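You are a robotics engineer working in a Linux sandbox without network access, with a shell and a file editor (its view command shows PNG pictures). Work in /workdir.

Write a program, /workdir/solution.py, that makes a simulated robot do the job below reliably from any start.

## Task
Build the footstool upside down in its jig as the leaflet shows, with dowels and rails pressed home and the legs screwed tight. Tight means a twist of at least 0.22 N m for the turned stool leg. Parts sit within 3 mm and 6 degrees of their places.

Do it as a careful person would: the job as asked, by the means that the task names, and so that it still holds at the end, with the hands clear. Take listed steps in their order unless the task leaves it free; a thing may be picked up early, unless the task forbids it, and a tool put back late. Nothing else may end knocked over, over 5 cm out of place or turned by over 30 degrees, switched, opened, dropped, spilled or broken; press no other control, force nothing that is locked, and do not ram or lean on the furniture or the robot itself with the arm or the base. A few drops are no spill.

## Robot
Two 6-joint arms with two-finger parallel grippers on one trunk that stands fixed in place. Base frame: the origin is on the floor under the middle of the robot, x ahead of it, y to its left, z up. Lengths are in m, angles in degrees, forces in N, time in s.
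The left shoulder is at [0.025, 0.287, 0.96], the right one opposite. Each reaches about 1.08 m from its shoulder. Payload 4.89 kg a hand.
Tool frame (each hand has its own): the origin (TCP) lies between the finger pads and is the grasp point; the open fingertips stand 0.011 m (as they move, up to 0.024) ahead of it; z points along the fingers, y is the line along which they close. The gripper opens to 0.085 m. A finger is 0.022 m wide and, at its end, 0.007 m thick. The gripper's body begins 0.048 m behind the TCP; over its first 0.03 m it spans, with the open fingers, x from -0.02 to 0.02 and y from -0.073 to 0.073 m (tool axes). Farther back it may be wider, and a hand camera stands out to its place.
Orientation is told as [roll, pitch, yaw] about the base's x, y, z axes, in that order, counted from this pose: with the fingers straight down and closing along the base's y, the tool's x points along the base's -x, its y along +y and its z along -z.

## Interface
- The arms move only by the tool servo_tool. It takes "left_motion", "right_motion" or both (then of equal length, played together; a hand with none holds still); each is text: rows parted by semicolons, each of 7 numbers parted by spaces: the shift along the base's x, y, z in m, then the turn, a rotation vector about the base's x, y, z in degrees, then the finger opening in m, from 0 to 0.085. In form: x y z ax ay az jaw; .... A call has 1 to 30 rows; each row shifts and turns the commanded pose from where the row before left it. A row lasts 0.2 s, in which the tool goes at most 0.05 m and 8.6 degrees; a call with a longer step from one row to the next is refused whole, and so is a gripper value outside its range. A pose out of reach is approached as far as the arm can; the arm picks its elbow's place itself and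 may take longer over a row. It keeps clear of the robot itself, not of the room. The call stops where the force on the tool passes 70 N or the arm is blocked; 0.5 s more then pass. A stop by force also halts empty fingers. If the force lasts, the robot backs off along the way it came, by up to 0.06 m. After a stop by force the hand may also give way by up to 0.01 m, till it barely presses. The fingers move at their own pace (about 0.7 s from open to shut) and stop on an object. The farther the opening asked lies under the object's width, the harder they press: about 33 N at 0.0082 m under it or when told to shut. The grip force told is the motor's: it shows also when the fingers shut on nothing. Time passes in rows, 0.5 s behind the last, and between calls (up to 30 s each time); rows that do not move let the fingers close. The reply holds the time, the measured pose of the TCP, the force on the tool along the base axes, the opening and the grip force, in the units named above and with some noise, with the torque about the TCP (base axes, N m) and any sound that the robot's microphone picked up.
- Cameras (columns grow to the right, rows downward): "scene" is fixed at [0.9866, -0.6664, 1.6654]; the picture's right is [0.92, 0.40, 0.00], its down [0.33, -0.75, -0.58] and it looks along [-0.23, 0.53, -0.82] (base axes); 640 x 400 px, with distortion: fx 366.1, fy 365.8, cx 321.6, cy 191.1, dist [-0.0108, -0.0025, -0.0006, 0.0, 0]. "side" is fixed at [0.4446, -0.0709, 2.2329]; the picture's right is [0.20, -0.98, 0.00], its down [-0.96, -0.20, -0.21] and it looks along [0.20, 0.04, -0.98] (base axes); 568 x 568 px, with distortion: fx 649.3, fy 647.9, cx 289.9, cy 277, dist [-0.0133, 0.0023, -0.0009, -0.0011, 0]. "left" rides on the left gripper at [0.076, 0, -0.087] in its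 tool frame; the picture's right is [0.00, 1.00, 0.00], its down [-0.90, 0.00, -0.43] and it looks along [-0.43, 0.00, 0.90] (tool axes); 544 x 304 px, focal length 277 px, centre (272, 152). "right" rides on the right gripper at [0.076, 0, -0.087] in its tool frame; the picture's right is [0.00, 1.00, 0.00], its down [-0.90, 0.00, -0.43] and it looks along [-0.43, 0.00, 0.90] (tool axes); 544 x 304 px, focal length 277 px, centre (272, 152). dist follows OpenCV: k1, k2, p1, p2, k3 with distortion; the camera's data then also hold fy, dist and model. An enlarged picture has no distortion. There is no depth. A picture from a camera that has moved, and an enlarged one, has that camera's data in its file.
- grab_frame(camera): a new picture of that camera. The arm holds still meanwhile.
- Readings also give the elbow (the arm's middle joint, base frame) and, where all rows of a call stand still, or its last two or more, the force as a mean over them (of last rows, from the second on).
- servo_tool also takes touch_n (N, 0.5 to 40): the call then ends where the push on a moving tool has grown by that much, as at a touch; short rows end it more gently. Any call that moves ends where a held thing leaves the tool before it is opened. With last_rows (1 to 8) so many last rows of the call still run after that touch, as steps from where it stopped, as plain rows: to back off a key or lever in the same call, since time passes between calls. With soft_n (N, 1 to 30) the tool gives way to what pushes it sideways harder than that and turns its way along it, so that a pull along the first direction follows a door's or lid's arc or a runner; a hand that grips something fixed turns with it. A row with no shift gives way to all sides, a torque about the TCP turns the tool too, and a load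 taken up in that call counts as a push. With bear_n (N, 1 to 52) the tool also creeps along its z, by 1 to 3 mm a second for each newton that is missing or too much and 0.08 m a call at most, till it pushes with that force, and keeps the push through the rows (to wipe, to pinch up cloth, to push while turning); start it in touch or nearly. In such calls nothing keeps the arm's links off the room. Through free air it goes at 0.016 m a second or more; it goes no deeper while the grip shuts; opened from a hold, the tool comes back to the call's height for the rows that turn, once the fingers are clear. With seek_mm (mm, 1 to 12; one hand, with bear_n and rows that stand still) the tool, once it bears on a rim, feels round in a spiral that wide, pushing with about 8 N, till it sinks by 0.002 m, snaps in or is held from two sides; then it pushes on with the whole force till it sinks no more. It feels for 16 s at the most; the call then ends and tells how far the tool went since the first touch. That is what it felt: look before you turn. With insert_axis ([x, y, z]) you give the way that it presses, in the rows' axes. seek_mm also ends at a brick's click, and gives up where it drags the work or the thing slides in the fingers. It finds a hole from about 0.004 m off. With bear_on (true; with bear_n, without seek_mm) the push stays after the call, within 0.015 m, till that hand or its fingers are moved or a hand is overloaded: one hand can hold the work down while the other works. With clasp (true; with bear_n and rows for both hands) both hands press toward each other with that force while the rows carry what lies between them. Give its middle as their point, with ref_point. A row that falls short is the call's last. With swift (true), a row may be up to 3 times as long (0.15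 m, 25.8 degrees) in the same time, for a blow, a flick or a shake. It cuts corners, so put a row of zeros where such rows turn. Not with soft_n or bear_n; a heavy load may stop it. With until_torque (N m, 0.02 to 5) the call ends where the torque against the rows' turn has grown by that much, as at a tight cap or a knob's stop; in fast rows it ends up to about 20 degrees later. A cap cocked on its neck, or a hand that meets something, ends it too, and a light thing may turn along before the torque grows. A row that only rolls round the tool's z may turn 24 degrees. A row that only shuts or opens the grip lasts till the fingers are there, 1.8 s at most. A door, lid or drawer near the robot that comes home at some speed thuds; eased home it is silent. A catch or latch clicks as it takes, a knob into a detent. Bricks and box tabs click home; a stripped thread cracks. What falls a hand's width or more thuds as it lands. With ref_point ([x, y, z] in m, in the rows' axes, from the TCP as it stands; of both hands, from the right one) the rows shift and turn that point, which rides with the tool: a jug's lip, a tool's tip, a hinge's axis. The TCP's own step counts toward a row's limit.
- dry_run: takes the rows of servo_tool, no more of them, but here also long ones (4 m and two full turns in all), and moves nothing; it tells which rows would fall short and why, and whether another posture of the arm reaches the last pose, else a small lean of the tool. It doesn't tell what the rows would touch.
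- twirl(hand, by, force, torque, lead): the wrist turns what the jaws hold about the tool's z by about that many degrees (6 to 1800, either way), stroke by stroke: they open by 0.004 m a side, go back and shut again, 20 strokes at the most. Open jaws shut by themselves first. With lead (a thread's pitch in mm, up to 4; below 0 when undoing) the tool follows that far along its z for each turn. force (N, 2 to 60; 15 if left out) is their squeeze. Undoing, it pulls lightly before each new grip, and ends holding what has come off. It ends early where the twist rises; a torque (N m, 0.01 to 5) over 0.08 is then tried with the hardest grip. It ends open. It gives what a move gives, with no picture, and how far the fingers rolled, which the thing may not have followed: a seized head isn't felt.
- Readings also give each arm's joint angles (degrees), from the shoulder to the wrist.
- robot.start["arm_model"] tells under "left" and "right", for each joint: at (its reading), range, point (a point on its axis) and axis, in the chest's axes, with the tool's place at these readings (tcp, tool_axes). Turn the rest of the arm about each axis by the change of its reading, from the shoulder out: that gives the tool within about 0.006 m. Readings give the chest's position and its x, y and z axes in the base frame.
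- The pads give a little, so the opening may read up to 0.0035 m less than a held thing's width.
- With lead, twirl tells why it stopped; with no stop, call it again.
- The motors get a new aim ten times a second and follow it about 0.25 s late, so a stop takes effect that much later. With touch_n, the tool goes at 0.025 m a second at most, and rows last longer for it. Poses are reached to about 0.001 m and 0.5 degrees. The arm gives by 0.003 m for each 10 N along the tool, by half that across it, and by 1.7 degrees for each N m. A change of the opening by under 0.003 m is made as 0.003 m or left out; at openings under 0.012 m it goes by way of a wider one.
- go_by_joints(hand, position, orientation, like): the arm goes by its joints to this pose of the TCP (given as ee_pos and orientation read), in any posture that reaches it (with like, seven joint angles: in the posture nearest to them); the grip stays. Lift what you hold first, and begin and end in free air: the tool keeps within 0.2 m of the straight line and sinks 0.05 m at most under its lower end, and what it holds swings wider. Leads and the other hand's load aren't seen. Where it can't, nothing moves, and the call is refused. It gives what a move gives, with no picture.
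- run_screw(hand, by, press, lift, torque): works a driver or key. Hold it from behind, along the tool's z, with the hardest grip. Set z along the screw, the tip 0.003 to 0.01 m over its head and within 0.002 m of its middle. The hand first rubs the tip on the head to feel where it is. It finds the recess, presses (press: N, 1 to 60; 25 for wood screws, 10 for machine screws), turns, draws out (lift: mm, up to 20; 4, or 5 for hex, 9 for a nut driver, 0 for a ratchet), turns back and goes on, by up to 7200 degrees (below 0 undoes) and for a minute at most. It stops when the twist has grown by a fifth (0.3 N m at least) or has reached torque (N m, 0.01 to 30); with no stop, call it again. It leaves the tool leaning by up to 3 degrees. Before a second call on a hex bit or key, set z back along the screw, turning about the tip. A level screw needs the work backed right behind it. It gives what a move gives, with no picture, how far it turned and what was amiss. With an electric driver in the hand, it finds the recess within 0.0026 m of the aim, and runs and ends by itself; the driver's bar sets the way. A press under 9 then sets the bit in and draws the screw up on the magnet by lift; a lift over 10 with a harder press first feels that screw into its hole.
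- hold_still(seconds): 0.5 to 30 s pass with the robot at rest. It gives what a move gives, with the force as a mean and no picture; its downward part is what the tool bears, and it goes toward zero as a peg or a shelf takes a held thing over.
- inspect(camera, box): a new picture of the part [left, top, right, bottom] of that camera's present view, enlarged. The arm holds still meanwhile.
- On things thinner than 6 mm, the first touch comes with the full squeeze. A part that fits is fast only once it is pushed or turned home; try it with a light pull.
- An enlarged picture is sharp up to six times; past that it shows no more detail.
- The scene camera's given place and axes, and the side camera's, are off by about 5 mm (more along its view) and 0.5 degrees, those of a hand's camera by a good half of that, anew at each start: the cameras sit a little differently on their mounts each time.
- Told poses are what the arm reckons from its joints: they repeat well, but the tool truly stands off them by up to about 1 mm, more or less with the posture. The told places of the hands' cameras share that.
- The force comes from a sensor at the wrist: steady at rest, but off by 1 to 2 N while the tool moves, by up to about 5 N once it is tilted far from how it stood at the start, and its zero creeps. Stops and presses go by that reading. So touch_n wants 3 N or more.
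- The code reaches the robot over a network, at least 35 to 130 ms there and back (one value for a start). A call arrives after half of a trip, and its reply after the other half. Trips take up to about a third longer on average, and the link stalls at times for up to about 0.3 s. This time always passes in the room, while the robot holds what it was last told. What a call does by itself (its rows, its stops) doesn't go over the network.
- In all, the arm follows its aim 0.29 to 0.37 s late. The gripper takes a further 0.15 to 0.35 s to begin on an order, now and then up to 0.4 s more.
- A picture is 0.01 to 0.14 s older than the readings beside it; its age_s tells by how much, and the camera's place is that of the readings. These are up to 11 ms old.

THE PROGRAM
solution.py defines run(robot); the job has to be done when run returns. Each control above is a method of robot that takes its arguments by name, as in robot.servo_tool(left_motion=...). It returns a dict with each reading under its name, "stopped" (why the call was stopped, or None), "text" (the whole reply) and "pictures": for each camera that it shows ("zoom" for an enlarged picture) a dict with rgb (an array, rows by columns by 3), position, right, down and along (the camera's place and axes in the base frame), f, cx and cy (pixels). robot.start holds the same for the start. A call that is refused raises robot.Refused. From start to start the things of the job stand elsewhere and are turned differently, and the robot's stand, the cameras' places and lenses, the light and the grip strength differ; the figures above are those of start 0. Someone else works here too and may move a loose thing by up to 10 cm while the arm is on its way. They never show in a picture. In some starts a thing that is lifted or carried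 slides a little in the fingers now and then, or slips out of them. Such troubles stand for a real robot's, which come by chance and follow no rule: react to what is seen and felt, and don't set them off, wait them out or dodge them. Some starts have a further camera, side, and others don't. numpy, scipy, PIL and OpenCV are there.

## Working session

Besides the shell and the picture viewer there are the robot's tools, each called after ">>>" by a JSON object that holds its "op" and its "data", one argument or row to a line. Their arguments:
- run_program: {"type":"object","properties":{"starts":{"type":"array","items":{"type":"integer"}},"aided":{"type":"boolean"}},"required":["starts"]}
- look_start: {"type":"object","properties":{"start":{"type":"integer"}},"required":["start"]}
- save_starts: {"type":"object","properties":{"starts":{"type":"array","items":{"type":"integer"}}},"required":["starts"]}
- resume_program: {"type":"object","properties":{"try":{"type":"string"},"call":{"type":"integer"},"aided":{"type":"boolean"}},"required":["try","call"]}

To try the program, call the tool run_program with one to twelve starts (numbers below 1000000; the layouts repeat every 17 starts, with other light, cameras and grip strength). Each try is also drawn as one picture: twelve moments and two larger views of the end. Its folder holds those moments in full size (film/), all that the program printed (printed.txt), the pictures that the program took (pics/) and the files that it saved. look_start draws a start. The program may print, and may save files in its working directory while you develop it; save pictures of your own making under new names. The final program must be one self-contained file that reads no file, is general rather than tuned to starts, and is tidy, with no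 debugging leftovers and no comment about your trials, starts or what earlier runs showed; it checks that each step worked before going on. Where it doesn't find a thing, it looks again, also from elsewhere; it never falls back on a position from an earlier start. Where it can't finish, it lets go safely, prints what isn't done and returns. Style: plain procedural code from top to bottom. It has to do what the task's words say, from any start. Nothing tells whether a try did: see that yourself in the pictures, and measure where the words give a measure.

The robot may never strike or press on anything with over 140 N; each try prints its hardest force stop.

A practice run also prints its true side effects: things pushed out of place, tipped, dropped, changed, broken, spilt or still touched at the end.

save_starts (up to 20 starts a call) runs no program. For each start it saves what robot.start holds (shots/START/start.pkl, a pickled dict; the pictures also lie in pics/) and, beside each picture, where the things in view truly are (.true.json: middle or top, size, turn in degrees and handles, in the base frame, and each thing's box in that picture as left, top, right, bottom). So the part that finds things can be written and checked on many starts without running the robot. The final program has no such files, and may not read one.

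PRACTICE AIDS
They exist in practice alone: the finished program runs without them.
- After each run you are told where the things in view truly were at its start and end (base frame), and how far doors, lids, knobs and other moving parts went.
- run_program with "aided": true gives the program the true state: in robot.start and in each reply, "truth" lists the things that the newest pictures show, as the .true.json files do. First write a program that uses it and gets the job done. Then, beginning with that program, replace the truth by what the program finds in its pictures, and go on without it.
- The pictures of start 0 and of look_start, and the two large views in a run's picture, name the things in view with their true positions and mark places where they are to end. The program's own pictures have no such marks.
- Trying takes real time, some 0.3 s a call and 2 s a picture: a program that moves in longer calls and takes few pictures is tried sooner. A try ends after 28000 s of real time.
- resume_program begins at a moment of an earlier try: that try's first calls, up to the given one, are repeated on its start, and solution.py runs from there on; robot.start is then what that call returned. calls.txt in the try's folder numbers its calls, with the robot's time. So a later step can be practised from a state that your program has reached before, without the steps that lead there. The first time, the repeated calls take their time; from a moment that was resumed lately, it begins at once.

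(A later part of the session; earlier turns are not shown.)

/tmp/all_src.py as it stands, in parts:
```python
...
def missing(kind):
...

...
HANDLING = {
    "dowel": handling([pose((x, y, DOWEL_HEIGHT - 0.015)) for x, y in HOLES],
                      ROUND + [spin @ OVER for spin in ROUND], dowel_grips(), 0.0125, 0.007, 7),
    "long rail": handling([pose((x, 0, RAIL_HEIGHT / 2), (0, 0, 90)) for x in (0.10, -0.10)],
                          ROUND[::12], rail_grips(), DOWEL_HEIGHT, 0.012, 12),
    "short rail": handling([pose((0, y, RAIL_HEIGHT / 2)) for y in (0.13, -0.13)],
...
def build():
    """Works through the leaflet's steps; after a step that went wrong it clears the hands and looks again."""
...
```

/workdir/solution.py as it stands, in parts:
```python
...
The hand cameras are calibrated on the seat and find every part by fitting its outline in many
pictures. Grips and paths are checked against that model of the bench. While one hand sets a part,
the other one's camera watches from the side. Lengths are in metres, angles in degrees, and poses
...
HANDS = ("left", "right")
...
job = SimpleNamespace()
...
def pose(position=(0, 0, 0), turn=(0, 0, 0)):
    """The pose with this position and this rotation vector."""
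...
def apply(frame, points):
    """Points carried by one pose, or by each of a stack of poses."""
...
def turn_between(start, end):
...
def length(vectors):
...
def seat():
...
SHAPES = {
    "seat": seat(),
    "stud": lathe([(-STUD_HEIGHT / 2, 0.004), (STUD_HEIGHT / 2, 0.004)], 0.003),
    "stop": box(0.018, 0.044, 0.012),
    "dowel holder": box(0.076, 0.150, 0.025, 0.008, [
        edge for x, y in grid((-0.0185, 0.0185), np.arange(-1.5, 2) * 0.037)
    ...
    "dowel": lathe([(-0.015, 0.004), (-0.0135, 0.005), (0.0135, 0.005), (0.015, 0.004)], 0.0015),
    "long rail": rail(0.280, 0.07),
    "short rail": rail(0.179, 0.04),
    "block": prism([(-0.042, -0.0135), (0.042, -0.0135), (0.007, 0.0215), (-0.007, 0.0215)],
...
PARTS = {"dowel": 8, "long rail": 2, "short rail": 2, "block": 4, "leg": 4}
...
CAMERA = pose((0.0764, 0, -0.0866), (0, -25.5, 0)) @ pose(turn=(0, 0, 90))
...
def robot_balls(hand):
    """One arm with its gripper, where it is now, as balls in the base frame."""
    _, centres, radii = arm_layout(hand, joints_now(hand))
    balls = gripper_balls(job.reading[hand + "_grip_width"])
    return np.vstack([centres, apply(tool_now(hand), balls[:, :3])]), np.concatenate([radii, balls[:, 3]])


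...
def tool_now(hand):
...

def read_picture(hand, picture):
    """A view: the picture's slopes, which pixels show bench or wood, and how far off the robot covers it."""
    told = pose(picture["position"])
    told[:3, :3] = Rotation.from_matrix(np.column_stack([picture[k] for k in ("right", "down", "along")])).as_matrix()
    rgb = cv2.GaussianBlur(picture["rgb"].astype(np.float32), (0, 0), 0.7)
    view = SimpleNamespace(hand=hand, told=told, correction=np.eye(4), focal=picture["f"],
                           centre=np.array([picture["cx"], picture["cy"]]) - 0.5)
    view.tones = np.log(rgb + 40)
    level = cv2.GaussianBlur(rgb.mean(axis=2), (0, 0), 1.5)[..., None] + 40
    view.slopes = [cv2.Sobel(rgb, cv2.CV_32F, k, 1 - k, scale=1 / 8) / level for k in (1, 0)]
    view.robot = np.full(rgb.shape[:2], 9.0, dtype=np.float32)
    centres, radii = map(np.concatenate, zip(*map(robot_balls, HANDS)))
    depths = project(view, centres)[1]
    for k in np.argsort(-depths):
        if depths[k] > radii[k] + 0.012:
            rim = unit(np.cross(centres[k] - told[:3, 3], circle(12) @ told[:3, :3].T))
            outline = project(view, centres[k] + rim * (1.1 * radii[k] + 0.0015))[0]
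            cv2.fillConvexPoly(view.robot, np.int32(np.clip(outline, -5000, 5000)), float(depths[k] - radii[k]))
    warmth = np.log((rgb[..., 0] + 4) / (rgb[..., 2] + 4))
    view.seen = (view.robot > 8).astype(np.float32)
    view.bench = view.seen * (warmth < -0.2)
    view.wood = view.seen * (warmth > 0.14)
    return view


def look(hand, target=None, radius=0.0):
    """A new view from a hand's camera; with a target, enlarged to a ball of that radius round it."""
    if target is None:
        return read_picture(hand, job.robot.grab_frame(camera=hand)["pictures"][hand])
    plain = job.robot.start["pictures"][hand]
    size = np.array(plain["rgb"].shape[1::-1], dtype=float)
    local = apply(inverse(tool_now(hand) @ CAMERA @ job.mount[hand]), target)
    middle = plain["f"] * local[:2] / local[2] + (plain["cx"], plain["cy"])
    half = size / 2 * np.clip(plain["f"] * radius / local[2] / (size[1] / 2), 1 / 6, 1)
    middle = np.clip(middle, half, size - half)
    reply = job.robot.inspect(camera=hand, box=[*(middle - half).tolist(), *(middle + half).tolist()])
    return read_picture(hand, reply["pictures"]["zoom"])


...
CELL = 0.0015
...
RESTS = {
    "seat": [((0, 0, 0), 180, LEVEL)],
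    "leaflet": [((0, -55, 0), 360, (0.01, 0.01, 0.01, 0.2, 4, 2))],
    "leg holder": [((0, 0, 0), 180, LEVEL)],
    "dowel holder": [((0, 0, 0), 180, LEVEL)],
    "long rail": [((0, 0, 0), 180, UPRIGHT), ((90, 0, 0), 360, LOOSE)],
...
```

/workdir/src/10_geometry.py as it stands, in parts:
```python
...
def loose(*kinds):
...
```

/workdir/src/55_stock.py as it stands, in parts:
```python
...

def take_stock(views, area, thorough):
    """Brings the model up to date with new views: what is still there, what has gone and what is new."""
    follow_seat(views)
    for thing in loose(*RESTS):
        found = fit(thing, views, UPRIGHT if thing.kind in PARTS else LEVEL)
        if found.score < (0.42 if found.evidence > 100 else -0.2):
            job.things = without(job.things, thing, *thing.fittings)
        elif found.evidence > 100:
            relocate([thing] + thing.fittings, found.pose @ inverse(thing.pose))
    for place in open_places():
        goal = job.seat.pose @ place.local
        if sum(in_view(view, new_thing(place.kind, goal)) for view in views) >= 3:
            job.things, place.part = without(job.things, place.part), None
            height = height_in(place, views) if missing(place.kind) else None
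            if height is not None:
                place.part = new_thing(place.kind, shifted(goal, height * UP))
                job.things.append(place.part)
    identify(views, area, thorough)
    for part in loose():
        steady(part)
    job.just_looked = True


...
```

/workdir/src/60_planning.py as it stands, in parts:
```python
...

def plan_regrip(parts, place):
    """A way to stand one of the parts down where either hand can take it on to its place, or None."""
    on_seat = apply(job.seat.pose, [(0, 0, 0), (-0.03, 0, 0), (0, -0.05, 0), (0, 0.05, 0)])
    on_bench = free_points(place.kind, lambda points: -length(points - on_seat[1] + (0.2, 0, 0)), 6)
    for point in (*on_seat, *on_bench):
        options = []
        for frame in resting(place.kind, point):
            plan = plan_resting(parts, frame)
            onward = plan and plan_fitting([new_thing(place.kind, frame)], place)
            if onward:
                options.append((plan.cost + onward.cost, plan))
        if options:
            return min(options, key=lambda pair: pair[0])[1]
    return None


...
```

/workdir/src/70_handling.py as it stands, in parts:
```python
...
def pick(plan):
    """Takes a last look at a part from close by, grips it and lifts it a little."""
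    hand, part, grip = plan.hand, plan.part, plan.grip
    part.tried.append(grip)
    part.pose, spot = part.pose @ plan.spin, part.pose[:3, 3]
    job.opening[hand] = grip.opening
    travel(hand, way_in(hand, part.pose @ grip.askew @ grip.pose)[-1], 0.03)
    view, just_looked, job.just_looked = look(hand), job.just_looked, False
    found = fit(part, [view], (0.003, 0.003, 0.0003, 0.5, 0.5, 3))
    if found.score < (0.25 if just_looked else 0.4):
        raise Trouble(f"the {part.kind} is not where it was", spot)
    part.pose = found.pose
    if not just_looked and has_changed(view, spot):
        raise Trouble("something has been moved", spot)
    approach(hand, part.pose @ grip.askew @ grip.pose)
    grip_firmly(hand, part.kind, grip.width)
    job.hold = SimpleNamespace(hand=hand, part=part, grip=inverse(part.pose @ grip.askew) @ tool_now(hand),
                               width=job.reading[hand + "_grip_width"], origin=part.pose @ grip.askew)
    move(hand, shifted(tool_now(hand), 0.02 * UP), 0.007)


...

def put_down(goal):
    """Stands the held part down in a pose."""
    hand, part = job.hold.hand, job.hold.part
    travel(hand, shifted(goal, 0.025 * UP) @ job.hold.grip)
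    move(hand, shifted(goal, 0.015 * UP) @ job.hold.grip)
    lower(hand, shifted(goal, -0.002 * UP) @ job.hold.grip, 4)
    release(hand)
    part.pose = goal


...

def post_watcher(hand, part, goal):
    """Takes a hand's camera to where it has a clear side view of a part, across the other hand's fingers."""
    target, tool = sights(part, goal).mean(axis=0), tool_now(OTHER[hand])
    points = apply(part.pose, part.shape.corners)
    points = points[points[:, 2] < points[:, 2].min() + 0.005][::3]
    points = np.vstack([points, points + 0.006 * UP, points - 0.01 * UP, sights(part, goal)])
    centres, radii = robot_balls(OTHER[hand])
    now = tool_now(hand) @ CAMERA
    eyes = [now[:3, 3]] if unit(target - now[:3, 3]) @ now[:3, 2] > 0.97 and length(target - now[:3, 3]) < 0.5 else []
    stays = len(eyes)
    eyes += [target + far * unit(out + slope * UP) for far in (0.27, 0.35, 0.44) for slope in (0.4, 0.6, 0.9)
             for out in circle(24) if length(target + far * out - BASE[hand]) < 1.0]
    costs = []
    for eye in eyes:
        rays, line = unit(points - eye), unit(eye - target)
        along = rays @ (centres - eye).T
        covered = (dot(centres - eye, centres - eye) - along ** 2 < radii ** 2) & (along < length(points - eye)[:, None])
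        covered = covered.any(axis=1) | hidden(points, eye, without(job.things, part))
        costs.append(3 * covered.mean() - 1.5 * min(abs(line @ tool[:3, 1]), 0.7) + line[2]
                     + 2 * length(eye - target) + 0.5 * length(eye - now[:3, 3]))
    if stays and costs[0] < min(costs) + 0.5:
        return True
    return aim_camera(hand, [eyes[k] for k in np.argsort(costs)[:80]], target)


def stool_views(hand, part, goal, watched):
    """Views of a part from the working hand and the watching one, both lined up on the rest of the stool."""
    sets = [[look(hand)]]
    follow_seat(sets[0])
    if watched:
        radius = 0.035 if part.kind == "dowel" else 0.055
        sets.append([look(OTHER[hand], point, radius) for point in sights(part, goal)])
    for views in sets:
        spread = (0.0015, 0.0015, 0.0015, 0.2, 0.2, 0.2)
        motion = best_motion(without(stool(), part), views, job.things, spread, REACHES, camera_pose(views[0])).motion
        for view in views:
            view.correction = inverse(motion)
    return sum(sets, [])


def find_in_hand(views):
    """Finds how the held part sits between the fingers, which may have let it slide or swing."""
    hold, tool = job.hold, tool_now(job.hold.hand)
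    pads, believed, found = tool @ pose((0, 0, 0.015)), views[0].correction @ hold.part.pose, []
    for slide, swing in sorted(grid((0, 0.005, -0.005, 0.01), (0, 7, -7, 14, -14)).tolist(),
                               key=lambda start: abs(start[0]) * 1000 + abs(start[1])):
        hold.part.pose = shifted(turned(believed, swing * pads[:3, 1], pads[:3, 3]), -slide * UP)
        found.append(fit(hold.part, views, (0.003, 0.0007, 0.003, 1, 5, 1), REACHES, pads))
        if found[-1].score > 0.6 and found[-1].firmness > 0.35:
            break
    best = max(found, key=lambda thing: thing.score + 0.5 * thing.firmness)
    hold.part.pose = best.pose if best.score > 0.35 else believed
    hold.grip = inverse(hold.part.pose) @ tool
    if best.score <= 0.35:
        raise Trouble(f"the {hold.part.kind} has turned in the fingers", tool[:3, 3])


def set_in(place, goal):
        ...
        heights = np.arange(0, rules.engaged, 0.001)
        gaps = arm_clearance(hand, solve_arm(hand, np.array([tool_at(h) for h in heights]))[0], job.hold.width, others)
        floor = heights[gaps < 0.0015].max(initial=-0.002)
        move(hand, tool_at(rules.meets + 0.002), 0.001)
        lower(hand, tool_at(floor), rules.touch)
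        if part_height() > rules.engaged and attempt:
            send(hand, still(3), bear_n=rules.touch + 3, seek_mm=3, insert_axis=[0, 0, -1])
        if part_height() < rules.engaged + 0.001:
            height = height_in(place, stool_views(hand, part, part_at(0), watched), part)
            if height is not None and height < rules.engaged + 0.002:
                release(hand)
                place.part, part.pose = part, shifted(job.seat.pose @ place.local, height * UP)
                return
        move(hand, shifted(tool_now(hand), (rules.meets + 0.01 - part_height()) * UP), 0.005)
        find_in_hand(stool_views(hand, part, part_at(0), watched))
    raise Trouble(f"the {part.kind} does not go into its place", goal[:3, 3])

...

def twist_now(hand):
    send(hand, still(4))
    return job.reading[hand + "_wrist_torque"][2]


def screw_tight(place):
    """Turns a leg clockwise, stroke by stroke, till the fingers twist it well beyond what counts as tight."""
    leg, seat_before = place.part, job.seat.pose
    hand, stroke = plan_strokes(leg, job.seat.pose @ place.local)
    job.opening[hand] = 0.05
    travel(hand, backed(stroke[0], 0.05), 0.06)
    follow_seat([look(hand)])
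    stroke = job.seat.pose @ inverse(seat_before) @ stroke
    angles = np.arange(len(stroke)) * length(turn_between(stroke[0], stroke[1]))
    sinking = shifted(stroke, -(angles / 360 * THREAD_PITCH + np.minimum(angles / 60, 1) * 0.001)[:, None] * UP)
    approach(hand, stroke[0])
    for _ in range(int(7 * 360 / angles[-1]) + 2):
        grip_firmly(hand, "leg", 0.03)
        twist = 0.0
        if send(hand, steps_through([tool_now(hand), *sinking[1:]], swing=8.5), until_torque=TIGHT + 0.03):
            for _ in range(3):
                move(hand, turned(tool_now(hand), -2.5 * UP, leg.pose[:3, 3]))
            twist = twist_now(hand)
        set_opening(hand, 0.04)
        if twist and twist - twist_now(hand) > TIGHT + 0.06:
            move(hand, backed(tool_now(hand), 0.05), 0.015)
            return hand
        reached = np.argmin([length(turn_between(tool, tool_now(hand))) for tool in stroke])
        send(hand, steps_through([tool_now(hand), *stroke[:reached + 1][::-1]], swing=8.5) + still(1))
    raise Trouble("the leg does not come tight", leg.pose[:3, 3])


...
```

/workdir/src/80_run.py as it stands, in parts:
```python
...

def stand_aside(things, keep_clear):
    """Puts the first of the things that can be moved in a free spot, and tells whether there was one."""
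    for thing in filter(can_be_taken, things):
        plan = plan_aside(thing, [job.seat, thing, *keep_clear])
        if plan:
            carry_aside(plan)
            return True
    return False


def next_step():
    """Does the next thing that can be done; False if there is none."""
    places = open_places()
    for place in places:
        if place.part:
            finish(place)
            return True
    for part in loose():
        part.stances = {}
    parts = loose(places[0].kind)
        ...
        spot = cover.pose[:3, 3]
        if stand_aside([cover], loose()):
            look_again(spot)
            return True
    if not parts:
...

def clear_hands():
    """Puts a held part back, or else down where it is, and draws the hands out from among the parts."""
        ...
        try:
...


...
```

```bash
cd /workdir; cat > dev/hooks.py <<'E'


# ================================================================ DEV HOOKS (not part of the final program)
import base64, io, os, pickle, time, traceback, zlib
np.set_printoptions(precision=4, suppress=True, linewidth=200)
D = SimpleNamespace(call=0, f=None, depth=0, t=0.0, truth=None, n=0)
_GRIPS = [g for k in HANDLING for g in HANDLING[k].grips]
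_IDS = {id(s): ("s", k) for k, s in SHAPES.items()} | {id(g): ("g", i) for i, g in enumerate(_GRIPS)}


class _P(pickle.Pickler):
    def persistent_id(self, o):
        return _IDS.get(id(o))


class _U(pickle.Unpickler):
    def persistent_load(self, p):
        return SHAPES[p[1]] if p[0] == "s" else _GRIPS[min(p[1], len(_GRIPS) - 1)]


def dumps(o):
    b = io.BytesIO(); _P(b).dump(o); return zlib.compress(b.getvalue())


def loads(b):
    return _U(io.BytesIO(zlib.decompress(b))).load()


def snapshot(full=False):
    keep = {id(t): t.stances for t in job.things}
    for t in job.things: t.stances = {}
    s = {k: v for k, v in vars(job).items() if k not in ("robot", "plain", "reading", "inset")}
    s["reading"] = {k: v for k, v in job.reading.items() if k not in ("pictures", "arm_model")}
    if full:
        s["inset"] = np.uint8(np.clip(job.inset / CELL, 0, 255))
        s["plain"] = {h: {k: (np.zeros(v.shape, np.uint8) if k == "rgb" else v) for k, v in job.plain[h].items()} for h in HANDS}
    s["call"] = D.call
    b = dumps(s)
    for t in job.things: t.stances = keep[id(t)]
    return b


def log(*a):
    if D.f:
        D.f.write(f"[{D.call} t={D.t:.0f} cpu={time.process_time():.0f}] " + "  " * D.depth + " ".join(str(x) for x in a) + "\n"); D.f.flush()


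def mm(v):
    return "(" + ",".join(f"{x*1000:.1f}" for x in np.ravel(v)) + ")"


def dg(v):
    return "(" + ",".join(f"{x:.1f}" for x in np.ravel(v)) + ")"


class Proxy:
    def __init__(self, robot):
        self.r, self.start, self.Refused = robot, robot.start, robot.Refused

    def __getattr__(self, name):
        def call(**kw):
            try:
                r = getattr(self.r, name)(**kw)
            except self.r.Refused as e:
                log("REFUSED", name, e); raise
            D.call += 1; D.t = r.get("t", D.t)
            if r.get("truth"): D.truth = r["truth"]
            opts = {k: v for k, v in kw.items() if not k.endswith("motion")}
            if name not in ("grab_frame", "inspect"):
                hand = kw.get("hand") or ("left" if "left_motion" in kw else "right")
                heard = [l for l in r["text"].split("\n") if "heard" in l]
                if r["stopped"] or heard or opts or VERBOSE:
                    log("~", name, hand, opts, "STOP:" + r["stopped"] if r["stopped"] else "", heard or "", "p", mm(r[hand + "_ee_pos"]), "F", dg(r[hand + "_force"]),
                        "M", np.round(r[hand + "_wrist_torque"], 2), "w", mm(r[hand + "_grip_width"]))
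            return r
        return call


def truth_of(kind, p):
    key = {"dowel": "dowel", "long rail": "long", "short rail": "short", "block": "block", "leg": "leg"}[kind]
    c = [t for t in (D.truth or []) if key in t["name"] and "centre" in t]
    if not c: return ""
    t = min(c, key=lambda t: length(np.array(t["centre"]) - p))
    return f"truth{mm(t['centre'])} tilt {t.get('tilt')} yaw {t.get('yaw')}"


def about(part):
    c = apply(part.pose, (part.shape.corners.max(0) + part.shape.corners.min(0)) / 2)
    return f"{part.kind}{mm(c)} z{np.round(part.pose[:3, 2], 3)} " + truth_of(part.kind, c)


def wrap(name, before=None, after=None):
    if name not in globals(): return
    f = globals()[name]

    def g(*a, **k):
        if before: log(name, before(*a, **k))
        D.depth += 1
        try:
            r = f(*a, **k)
        except Trouble as e:
            D.depth -= 1; log(name, "TROUBLE", e.args[0]); raise
        D.depth -= 1
        if after:
            s = after(r, *a, **k)
            if s is not None: log(name, "->", s)
        return r
    globals()[name] = g


def record(tag, views, extra=None):
    if D.f:
        os.makedirs("rec", exist_ok=True)
        open(f"rec/{D.call:04d}_{tag}.pkl", "wb").write(pickle.dumps(dict(
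            state=snapshot(), views=[(v.hand, v.call, v.reading, v.correction, v.picture) for v in views], extra=extra, truth=D.truth)))
    return ""


def _tag_view(v, hand, picture):
    v.call, v.reading = D.call, {k: x for k, x in job.reading.items() if k not in ("pictures", "arm_model", "truth", "text")}
    v.picture = {k: x for k, x in picture.items() if k != "rgb"}
    v.rgb = picture["rgb"]


def grip_text(grip):
    return f"grip(cost {grip.cost:.1f} tilt {np.degrees(np.arccos(-grip.pose[2, 2])):.0f} p{mm(grip.pose[:3, 3])} lean {length(turn_between(np.eye(4), grip.askew)):.0f})"


def install():
    wrap("read_picture", None, _tag_view)
    wrap("survey", lambda: "", lambda r: "\n   " + "\n   ".join(about(t) for t in loose()) + f"\n   missing {[(k, missing(k)) for k in RESTS if missing(k)]} seat {mm(job.seat.pose[:3, 3])}")
    wrap("look_again", lambda s: mm(s), lambda r, s: f"missing {[(k, missing(k)) for k in RESTS if missing(k)]}\n   " + "\n   ".join(about(t) for t in loose() if length(t.pose[:2, 3] - s[:2]) < 0.2))
    wrap("take_stock", lambda v, *a: record("stock", v) + str(len(v)))
    wrap("pick", lambda p: f"{p.hand} {about(p.part)} {grip_text(p.grip)} cost {p.cost:.1f} goal {mm(p.goal[:3, 3])}", lambda r, p: f"width {mm(job.hold.width)} grip {mm(job.hold.grip[:3, 3])}")
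    wrap("has_changed", lambda v, s: record("changed", [v], s), lambda r, *a: r)
    wrap("put_down", lambda g: mm(g[:3, 3]))
    wrap("set_in", lambda pl, g: f"{pl.kind} {mm(g[:3, 3])}", lambda r, pl, g: about(pl.part))
    wrap("post_watcher", None, lambda r, h, *a: f"{r} {mm((tool_now(h) @ CAMERA)[:3, 3])}")
    wrap("stool_views", None, lambda r, *a: "corr " + " ".join(mm(apply(v.correction, a[2][:3, 3]) - a[2][:3, 3]) for v in r[:2]) + f" seat {mm(job.seat.pose[:3, 3])} yaw {turn_between(np.eye(4), job.seat.pose)[2]:.2f}")
    wrap("find_in_hand", lambda v, *a: record("hand", v), lambda r, *a: f"{about(job.hold.part)} grip {mm(job.hold.grip[:3, 3])}")
    wrap("height_in", lambda pl, v, *a: record("height", v, ([p is pl for p in job.places].index(True), len(a))), lambda r, *a: "None" if r is None else mm(r))
    wrap("fit", None, lambda r, t, v, *a, **k: f"{t.kind} moved {mm(r.pose[:3, 3] - t.pose[:3, 3])} {dg(turn_between(t.pose, r.pose))} score {r.score:.2f} firm {r.firmness:.2f} ev {r.evidence}" if len(v) <= 3 else None)
    wrap("press", lambda pl, f, *a: f"{pl.kind} {f}")
    wrap("screw_tight", lambda pl, *a: "")
    wrap("twist_now", None, lambda r, *a: r)
    wrap("is_home", None, lambda r, pl, *a: f"{r} {about(pl.part)}")
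    wrap("clear_hands", lambda: "")
    wrap("park", lambda h: h)
    wrap("stand_aside", lambda t, *a: [x.kind for x in t], lambda r, *a: r)
    wrap("plan_regrip", lambda *a: "")
    for name in EXTRA_WRAPS:
        wrap(name, lambda *a, **k: "", lambda r, *a, **k: str(r)[:80].replace("\n", " "))
    step = globals()["next_step"]

    def next_step_():
        os.makedirs("state", exist_ok=True)
        open(f"state/{D.call:04d}.bin", "wb").write(snapshot(True))
        log("=== STEP", {k: sum(p.done for p in job.places if p.kind == k) for k in PARTS})
        if STOP_WHEN and eval(STOP_WHEN): raise SystemExit
        return step()
    globals()["next_step"] = next_step_


_real_run = run


def run(robot):
    D.f = open("dbg.txt", "w")
    D.truth = robot.start.get("truth")
    install()
    if STATE:
        def restore():
            s = loads(base64.b64decode(STATE))
            s["inset"] = np.float32(s["inset"]) * CELL
            D.call = s.pop("call"); s.pop("reading")
            vars(job).update(s)
        globals()["survey"] = restore
        robot.start.setdefault("pictures", {})
    try:
        exec(PRELUDE, globals())
        _real_run(Proxy(robot))
    except SystemExit:
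        pass
    except Exception:
        log(traceback.format_exc()); print(traceback.format_exc()[-1500:])
    log("END", {k: sum(p.done for p in job.places if p.kind == k) for k in PARTS})
E
cat > dev/build.py <<'E'
"""python dev/build.py [final] [state=RUN/CALL] [stop=EXPR] [verbose] [pre=FILE] [wrap=a,b]"""
import sys,glob,base64
a=dict((x.split('=',1)+[''])[:2] for x in sys.argv[1:])
src=''.join(open(f).read() for f in sorted(glob.glob('/workdir/src/*.py')))
if 'final' not in a:
    st=''
    if 'state' in a:
        r,c=a['state'].rsplit('/',1); d=glob.glob(f'/workdir/runs/{r}*')[0]
        st=base64.b64encode(open(f'{d}/state/{int(c):04d}.bin','rb').read()).decode()
    pre=open(a['pre']).read() if 'pre' in a else ''
    src+=f"\n\nSTATE = {st!r}\nSTOP_WHEN = {a.get('stop','')!r}\nVERBOSE = {'verbose' in a}\nPRELUDE = {pre!r}\nEXTRA_WRAPS = {[x for x in a.get('wrap','').split(',') if x]!r}\n"+open('/workdir/dev/hooks.py').read()
compile(src,'s','exec')
open('/workdir/solution.py','w').write(src.rstrip()+'\n')
print(len(src.split('\n')),'lines')
E
python dev/build.py stop="sum(p.done for p in job.places)>=2 or D.call>260" verbose
```

```text
1956 lines
```

>>> {"op": "run_program", "data": {
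  "starts": [17,6,10,9],
  "aided": true
}}

```text
start 17: the program ran to its end; ended at 477 s after 279 calls; force stops 0; side effects: none; picture: runs/015_start17/film.png
truly, at the start (base frame, m): bored corner block middle [0.696, -0.213, 0.756], turned -109.0 degrees; bored corner block middle [0.826, -0.496, 0.756], turned 15.0 degrees; bored corner block middle [0.825, -0.207, 0.756], turned -57.0 degrees; bored corner block middle [0.819, -0.302, 0.756], turned 3.0 degrees; fluted dowel middle [0.674, -0.41, 0.755], turned 54.0 degrees; fluted dowel middle [0.647, -0.135, 0.755], turned -28.0 degrees; fluted dowel middle [0.981, -0.067, 0.755], turned 131.0 degrees; fluted dowel middle [0.643, -0.181, 0.755], turned -101.0 degrees; fluted dowel middle [0.858, -0.346, 0.755], turned 30.0 degrees; fluted dowel middle [0.967, -0.474, 0.755], turned -118.0 degrees; fluted dowel middle [0.735, -0.293, 0.755], turned -112.0 degrees; fluted dowel middle [0.687, -0.494, 0.755], turned -7.0 degrees; long stool rail middle [0.83, 0.389, 0.757], turned -174.0 degrees; long stool rail middle [0.808, 0.328, 0.757], turned -1.0 degrees; short stool rail middle [0.767, 0.22, 0.757], turned -95.0 degrees; short stool rail middle [0.848, 0.275, 0.757], turned -95.0 degrees
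truly, at the end (base frame, m): bored corner block middle [0.696, -0.213, 0.756], turned -109.0 degrees; bored corner block middle [0.826, -0.496, 0.756], turned 15.0 degrees; bored corner block middle [0.825, -0.207, 0.756], turned -57.0 degrees; bored corner block middle [0.819, -0.302, 0.756], turned 3.0 degrees; fluted dowel middle [0.674, -0.41, 0.755], turned 54.0 degrees; fluted dowel middle [0.647, -0.135, 0.755], turned -28.0 degrees; fluted dowel middle [0.889, 0.071, 0.76], turned 149.0 degrees; fluted dowel middle [0.644, -0.181, 0.755], turned -89.0 degrees; fluted dowel middle [0.858, -0.346, 0.755], turned 30.0 degrees; fluted dowel middle [0.967, -0.474, 0.755], turned -118.0 degrees; fluted dowel middle [0.735, -0.293, 0.755], turned -112.0 degrees; fluted dowel middle [0.687, -0.494, 0.755], turned -7.0 degrees; long stool rail middle [0.83, 0.389, 0.757], turned -174.0 degrees; long stool rail middle [0.808, 0.328, 0.757], turned -1.0 degrees; short stool rail middle [0.767, 0.22, 0.757], turned -95.0 degrees; short stool rail middle [0.848, 0.275, 0.757], turned -95.0 degrees
Looking again: the dowel does not go into its place.
Looking again: the dowel does not go into its place.

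start 6: the program ran to its end; ended at 520 s after 286 calls; force stops 0; side effects: none; picture: runs/015_start6/film.png
truly, at the start (base frame, m): bored corner block middle [0.677, -0.115, 0.756], turned -158.0 degrees; bored corner block middle [0.619, -0.22, 0.756], turned -55.0 degrees; bored corner block middle [0.794, -0.396, 0.756], turned -91.0 degrees; bored corner block middle [0.793, -0.147, 0.756], turned -136.0 degrees; fluted dowel middle [0.946, -0.009, 0.755], turned -2.0 degrees; fluted dowel middle [0.807, -0.045, 0.755], turned 29.0 degrees; fluted dowel middle [0.864, -0.184, 0.755], turned -39.0 degrees; fluted dowel middle [0.887, -0.366, 0.755], turned -102.0 degrees; fluted dowel middle [0.946, 0.169, 0.755], turned 60.0 degrees; fluted dowel middle [0.9, -0.319, 0.755], turned -69.0 degrees; fluted dowel middle [0.784, -0.078, 0.755], turned 164.0 degrees; fluted dowel middle [0.678, -0.295, 0.755], turned 144.0 degrees; long stool rail middle [0.918, 0.575, 0.757], turned 13.0 degrees; long stool rail middle [0.813, 0.485, 0.757], turned 177.0 degrees; short stool rail middle [0.768, 0.383, 0.757], turned -94.0 degrees; short stool rail middle [0.86, 0.43, 0.757], turned -94.0 degrees
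truly, at the end (base frame, m): bored corner block middle [0.677, -0.115, 0.756], turned -158.0 degrees; bored corner block middle [0.619, -0.22, 0.756], turned -55.0 degrees; bored corner block middle [0.794, -0.396, 0.756], turned -91.0 degrees; bored corner block middle [0.793, -0.147, 0.756], turned -136.0 degrees; fluted dowel middle [0.946, -0.009, 0.755], turned -2.0 degrees; fluted dowel middle [0.829, 0.28, 0.76], turned 59.0 degrees; fluted dowel middle [0.864, -0.184, 0.755], turned -39.0 degrees; fluted dowel middle [0.887, -0.366, 0.755], turned -102.0 degrees; fluted dowel middle [0.889, 0.22, 0.76], turned 62.0 degrees; fluted dowel middle [0.9, -0.319, 0.755], turned -69.0 degrees; fluted dowel middle [0.784, -0.079, 0.755], turned 164.0 degrees; fluted dowel middle [0.678, -0.295, 0.755], turned 144.0 degrees; long stool rail middle [0.918, 0.575, 0.757], turned 13.0 degrees; long stool rail middle [0.813, 0.485, 0.757], turned 177.0 degrees; short stool rail middle [0.768, 0.383, 0.757], turned -94.0 degrees; short stool rail middle [0.86, 0.43, 0.757], turned -94.0 degrees
Looking again: the dowel does not go into its place.
Looking again: the dowel does not go into its place.

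start 10: the program ran to its end; ended at 552 s after 290 calls; force stops 0; side effects: none; picture: runs/015_start10/film.png
truly, at the start (base frame, m): bored corner block middle [0.609, -0.153, 0.756], turned 39.0 degrees; bored corner block middle [0.738, -0.402, 0.756], turned 174.0 degrees; bored corner block middle [0.809, -0.315, 0.756], turned 157.0 degrees; bored corner block middle [0.677, -0.296, 0.756], turned -79.0 degrees; fluted dowel middle [0.729, -0.241, 0.755], turned 8.0 degrees; fluted dowel middle [0.939, 0.011, 0.755], turned 66.0 degrees; fluted dowel middle [0.958, -0.104, 0.755], turned 153.0 degrees; fluted dowel middle [0.639, -0.514, 0.755], turned -123.0 degrees; fluted dowel middle [0.66, -0.376, 0.755], turned -103.0 degrees; fluted dowel middle [0.94, -0.236, 0.755], turned 176.0 degrees; fluted dowel middle [0.979, -0.443, 0.755], turned -150.0 degrees; fluted dowel middle [0.686, -0.549, 0.755], turned -114.0 degrees; long stool rail middle [0.795, 0.398, 0.757], turned -179.0 degrees; long stool rail middle [0.8, 0.292, 0.757], turned 6.0 degrees; short stool rail middle [0.87, 0.157, 0.757], turned -110.0 degrees; short stool rail middle [0.835, 0.23, 0.757], turned -91.0 degrees
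truly, at the end (base frame, m): bored corner block middle [0.609, -0.153, 0.756], turned 39.0 degrees; bored corner block middle [0.738, -0.402, 0.756], turned 174.0 degrees; bored corner block middle [0.809, -0.315, 0.756], turned 157.0 degrees; bored corner block middle [0.677, -0.296, 0.756], turned -79.0 degrees; fluted dowel middle [0.729, -0.241, 0.755], turned 8.0 degrees; fluted dowel middle [0.939, 0.011, 0.755], turned 66.0 degrees; fluted dowel middle [0.972, -0.118, 0.745], turned -134.0 degrees; fluted dowel middle [0.895, 0.012, 0.773], turned -74.0 degrees; fluted dowel middle [0.66, -0.376, 0.755], turned -103.0 degrees; fluted dowel middle [0.94, -0.236, 0.755], turned 176.0 degrees; fluted dowel middle [0.979, -0.443, 0.755], turned -150.0 degrees; fluted dowel middle [0.687, -0.549, 0.755], turned -118.0 degrees; long stool rail middle [0.795, 0.398, 0.757], turned -179.0 degrees; long stool rail middle [0.8, 0.292, 0.757], turned 6.0 degrees; short stool rail middle [0.87, 0.157, 0.757], turned -110.0 degrees; short stool rail middle [0.835, 0.23, 0.757], turned -91.0 degrees
Looking again: the dowel does not go into its place.
Looking again: the dowel is not where it was.
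Looking again: the dowel does not go into its place.
Looking again: a dowel slipped out of the fingers.

start 9: the program ran to its end; ended at 441 s after 268 calls; force stops 0; side effects: none; picture: runs/015_start9/film.png
truly, at the start (base frame, m): bored corner block middle [0.668, -0.143, 0.756], turned 1.0 degrees; bored corner block middle [0.881, -0.435, 0.756], turned 171.0 degrees; bored corner block middle [0.65, -0.222, 0.756], turned -101.0 degrees; bored corner block middle [0.851, -0.22, 0.756], turned 108.0 degrees; fluted dowel middle [0.982, -0.162, 0.755], turned -16.0 degrees; fluted dowel middle [0.703, -0.396, 0.755], turned 39.0 degrees; fluted dowel middle [0.932, -0.054, 0.755], turned 106.0 degrees; fluted dowel middle [0.938, 0.009, 0.755], turned -160.0 degrees; fluted dowel middle [0.693, -0.083, 0.755], turned 112.0 degrees; fluted dowel middle [0.776, -0.373, 0.755], turned -160.0 degrees; fluted dowel middle [0.76, -0.159, 0.755], turned -51.0 degrees; fluted dowel middle [0.72, -0.27, 0.755], turned -111.0 degrees; long stool rail middle [0.841, 0.579, 0.757], turned 178.0 degrees; long stool rail middle [0.811, 0.447, 0.757], turned -6.0 degrees; short stool rail middle [0.797, 0.32, 0.757], turned -104.0 degrees; short stool rail middle [0.725, 0.385, 0.757], turned -85.0 degrees
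truly, at the end (base frame, m): bored corner block middle [0.668, -0.143, 0.756], turned 1.0 degrees; bored corner block middle [0.881, -0.435, 0.756], turned 171.0 degrees; bored corner block middle [0.65, -0.222, 0.756], turned -101.0 degrees; bored corner block middle [0.851, -0.22, 0.756], turned 108.0 degrees; fluted dowel middle [0.982, -0.162, 0.755], turned -16.0 degrees; fluted dowel middle [0.703, -0.396, 0.755], turned 39.0 degrees; fluted dowel middle [0.932, -0.054, 0.755], turned 106.0 degrees; fluted dowel middle [0.938, 0.009, 0.755], turned -160.0 degrees; fluted dowel middle [0.829, 0.23, 0.76], turned 138.0 degrees; fluted dowel middle [0.776, -0.373, 0.755], turned -160.0 degrees; fluted dowel middle [0.889, 0.17, 0.761], turned -37.0 degrees; fluted dowel middle [0.72, -0.27, 0.755], turned -111.0 degrees; long stool rail middle [0.841, 0.579, 0.757], turned 178.0 degrees; long stool rail middle [0.811, 0.447, 0.757], turned -6.0 degrees; short stool rail middle [0.797, 0.32, 0.757], turned -104.0 degrees; short stool rail middle [0.725, 0.385, 0.757], turned -85.0 degrees
Looking again: the dowel does not go into its place.
```

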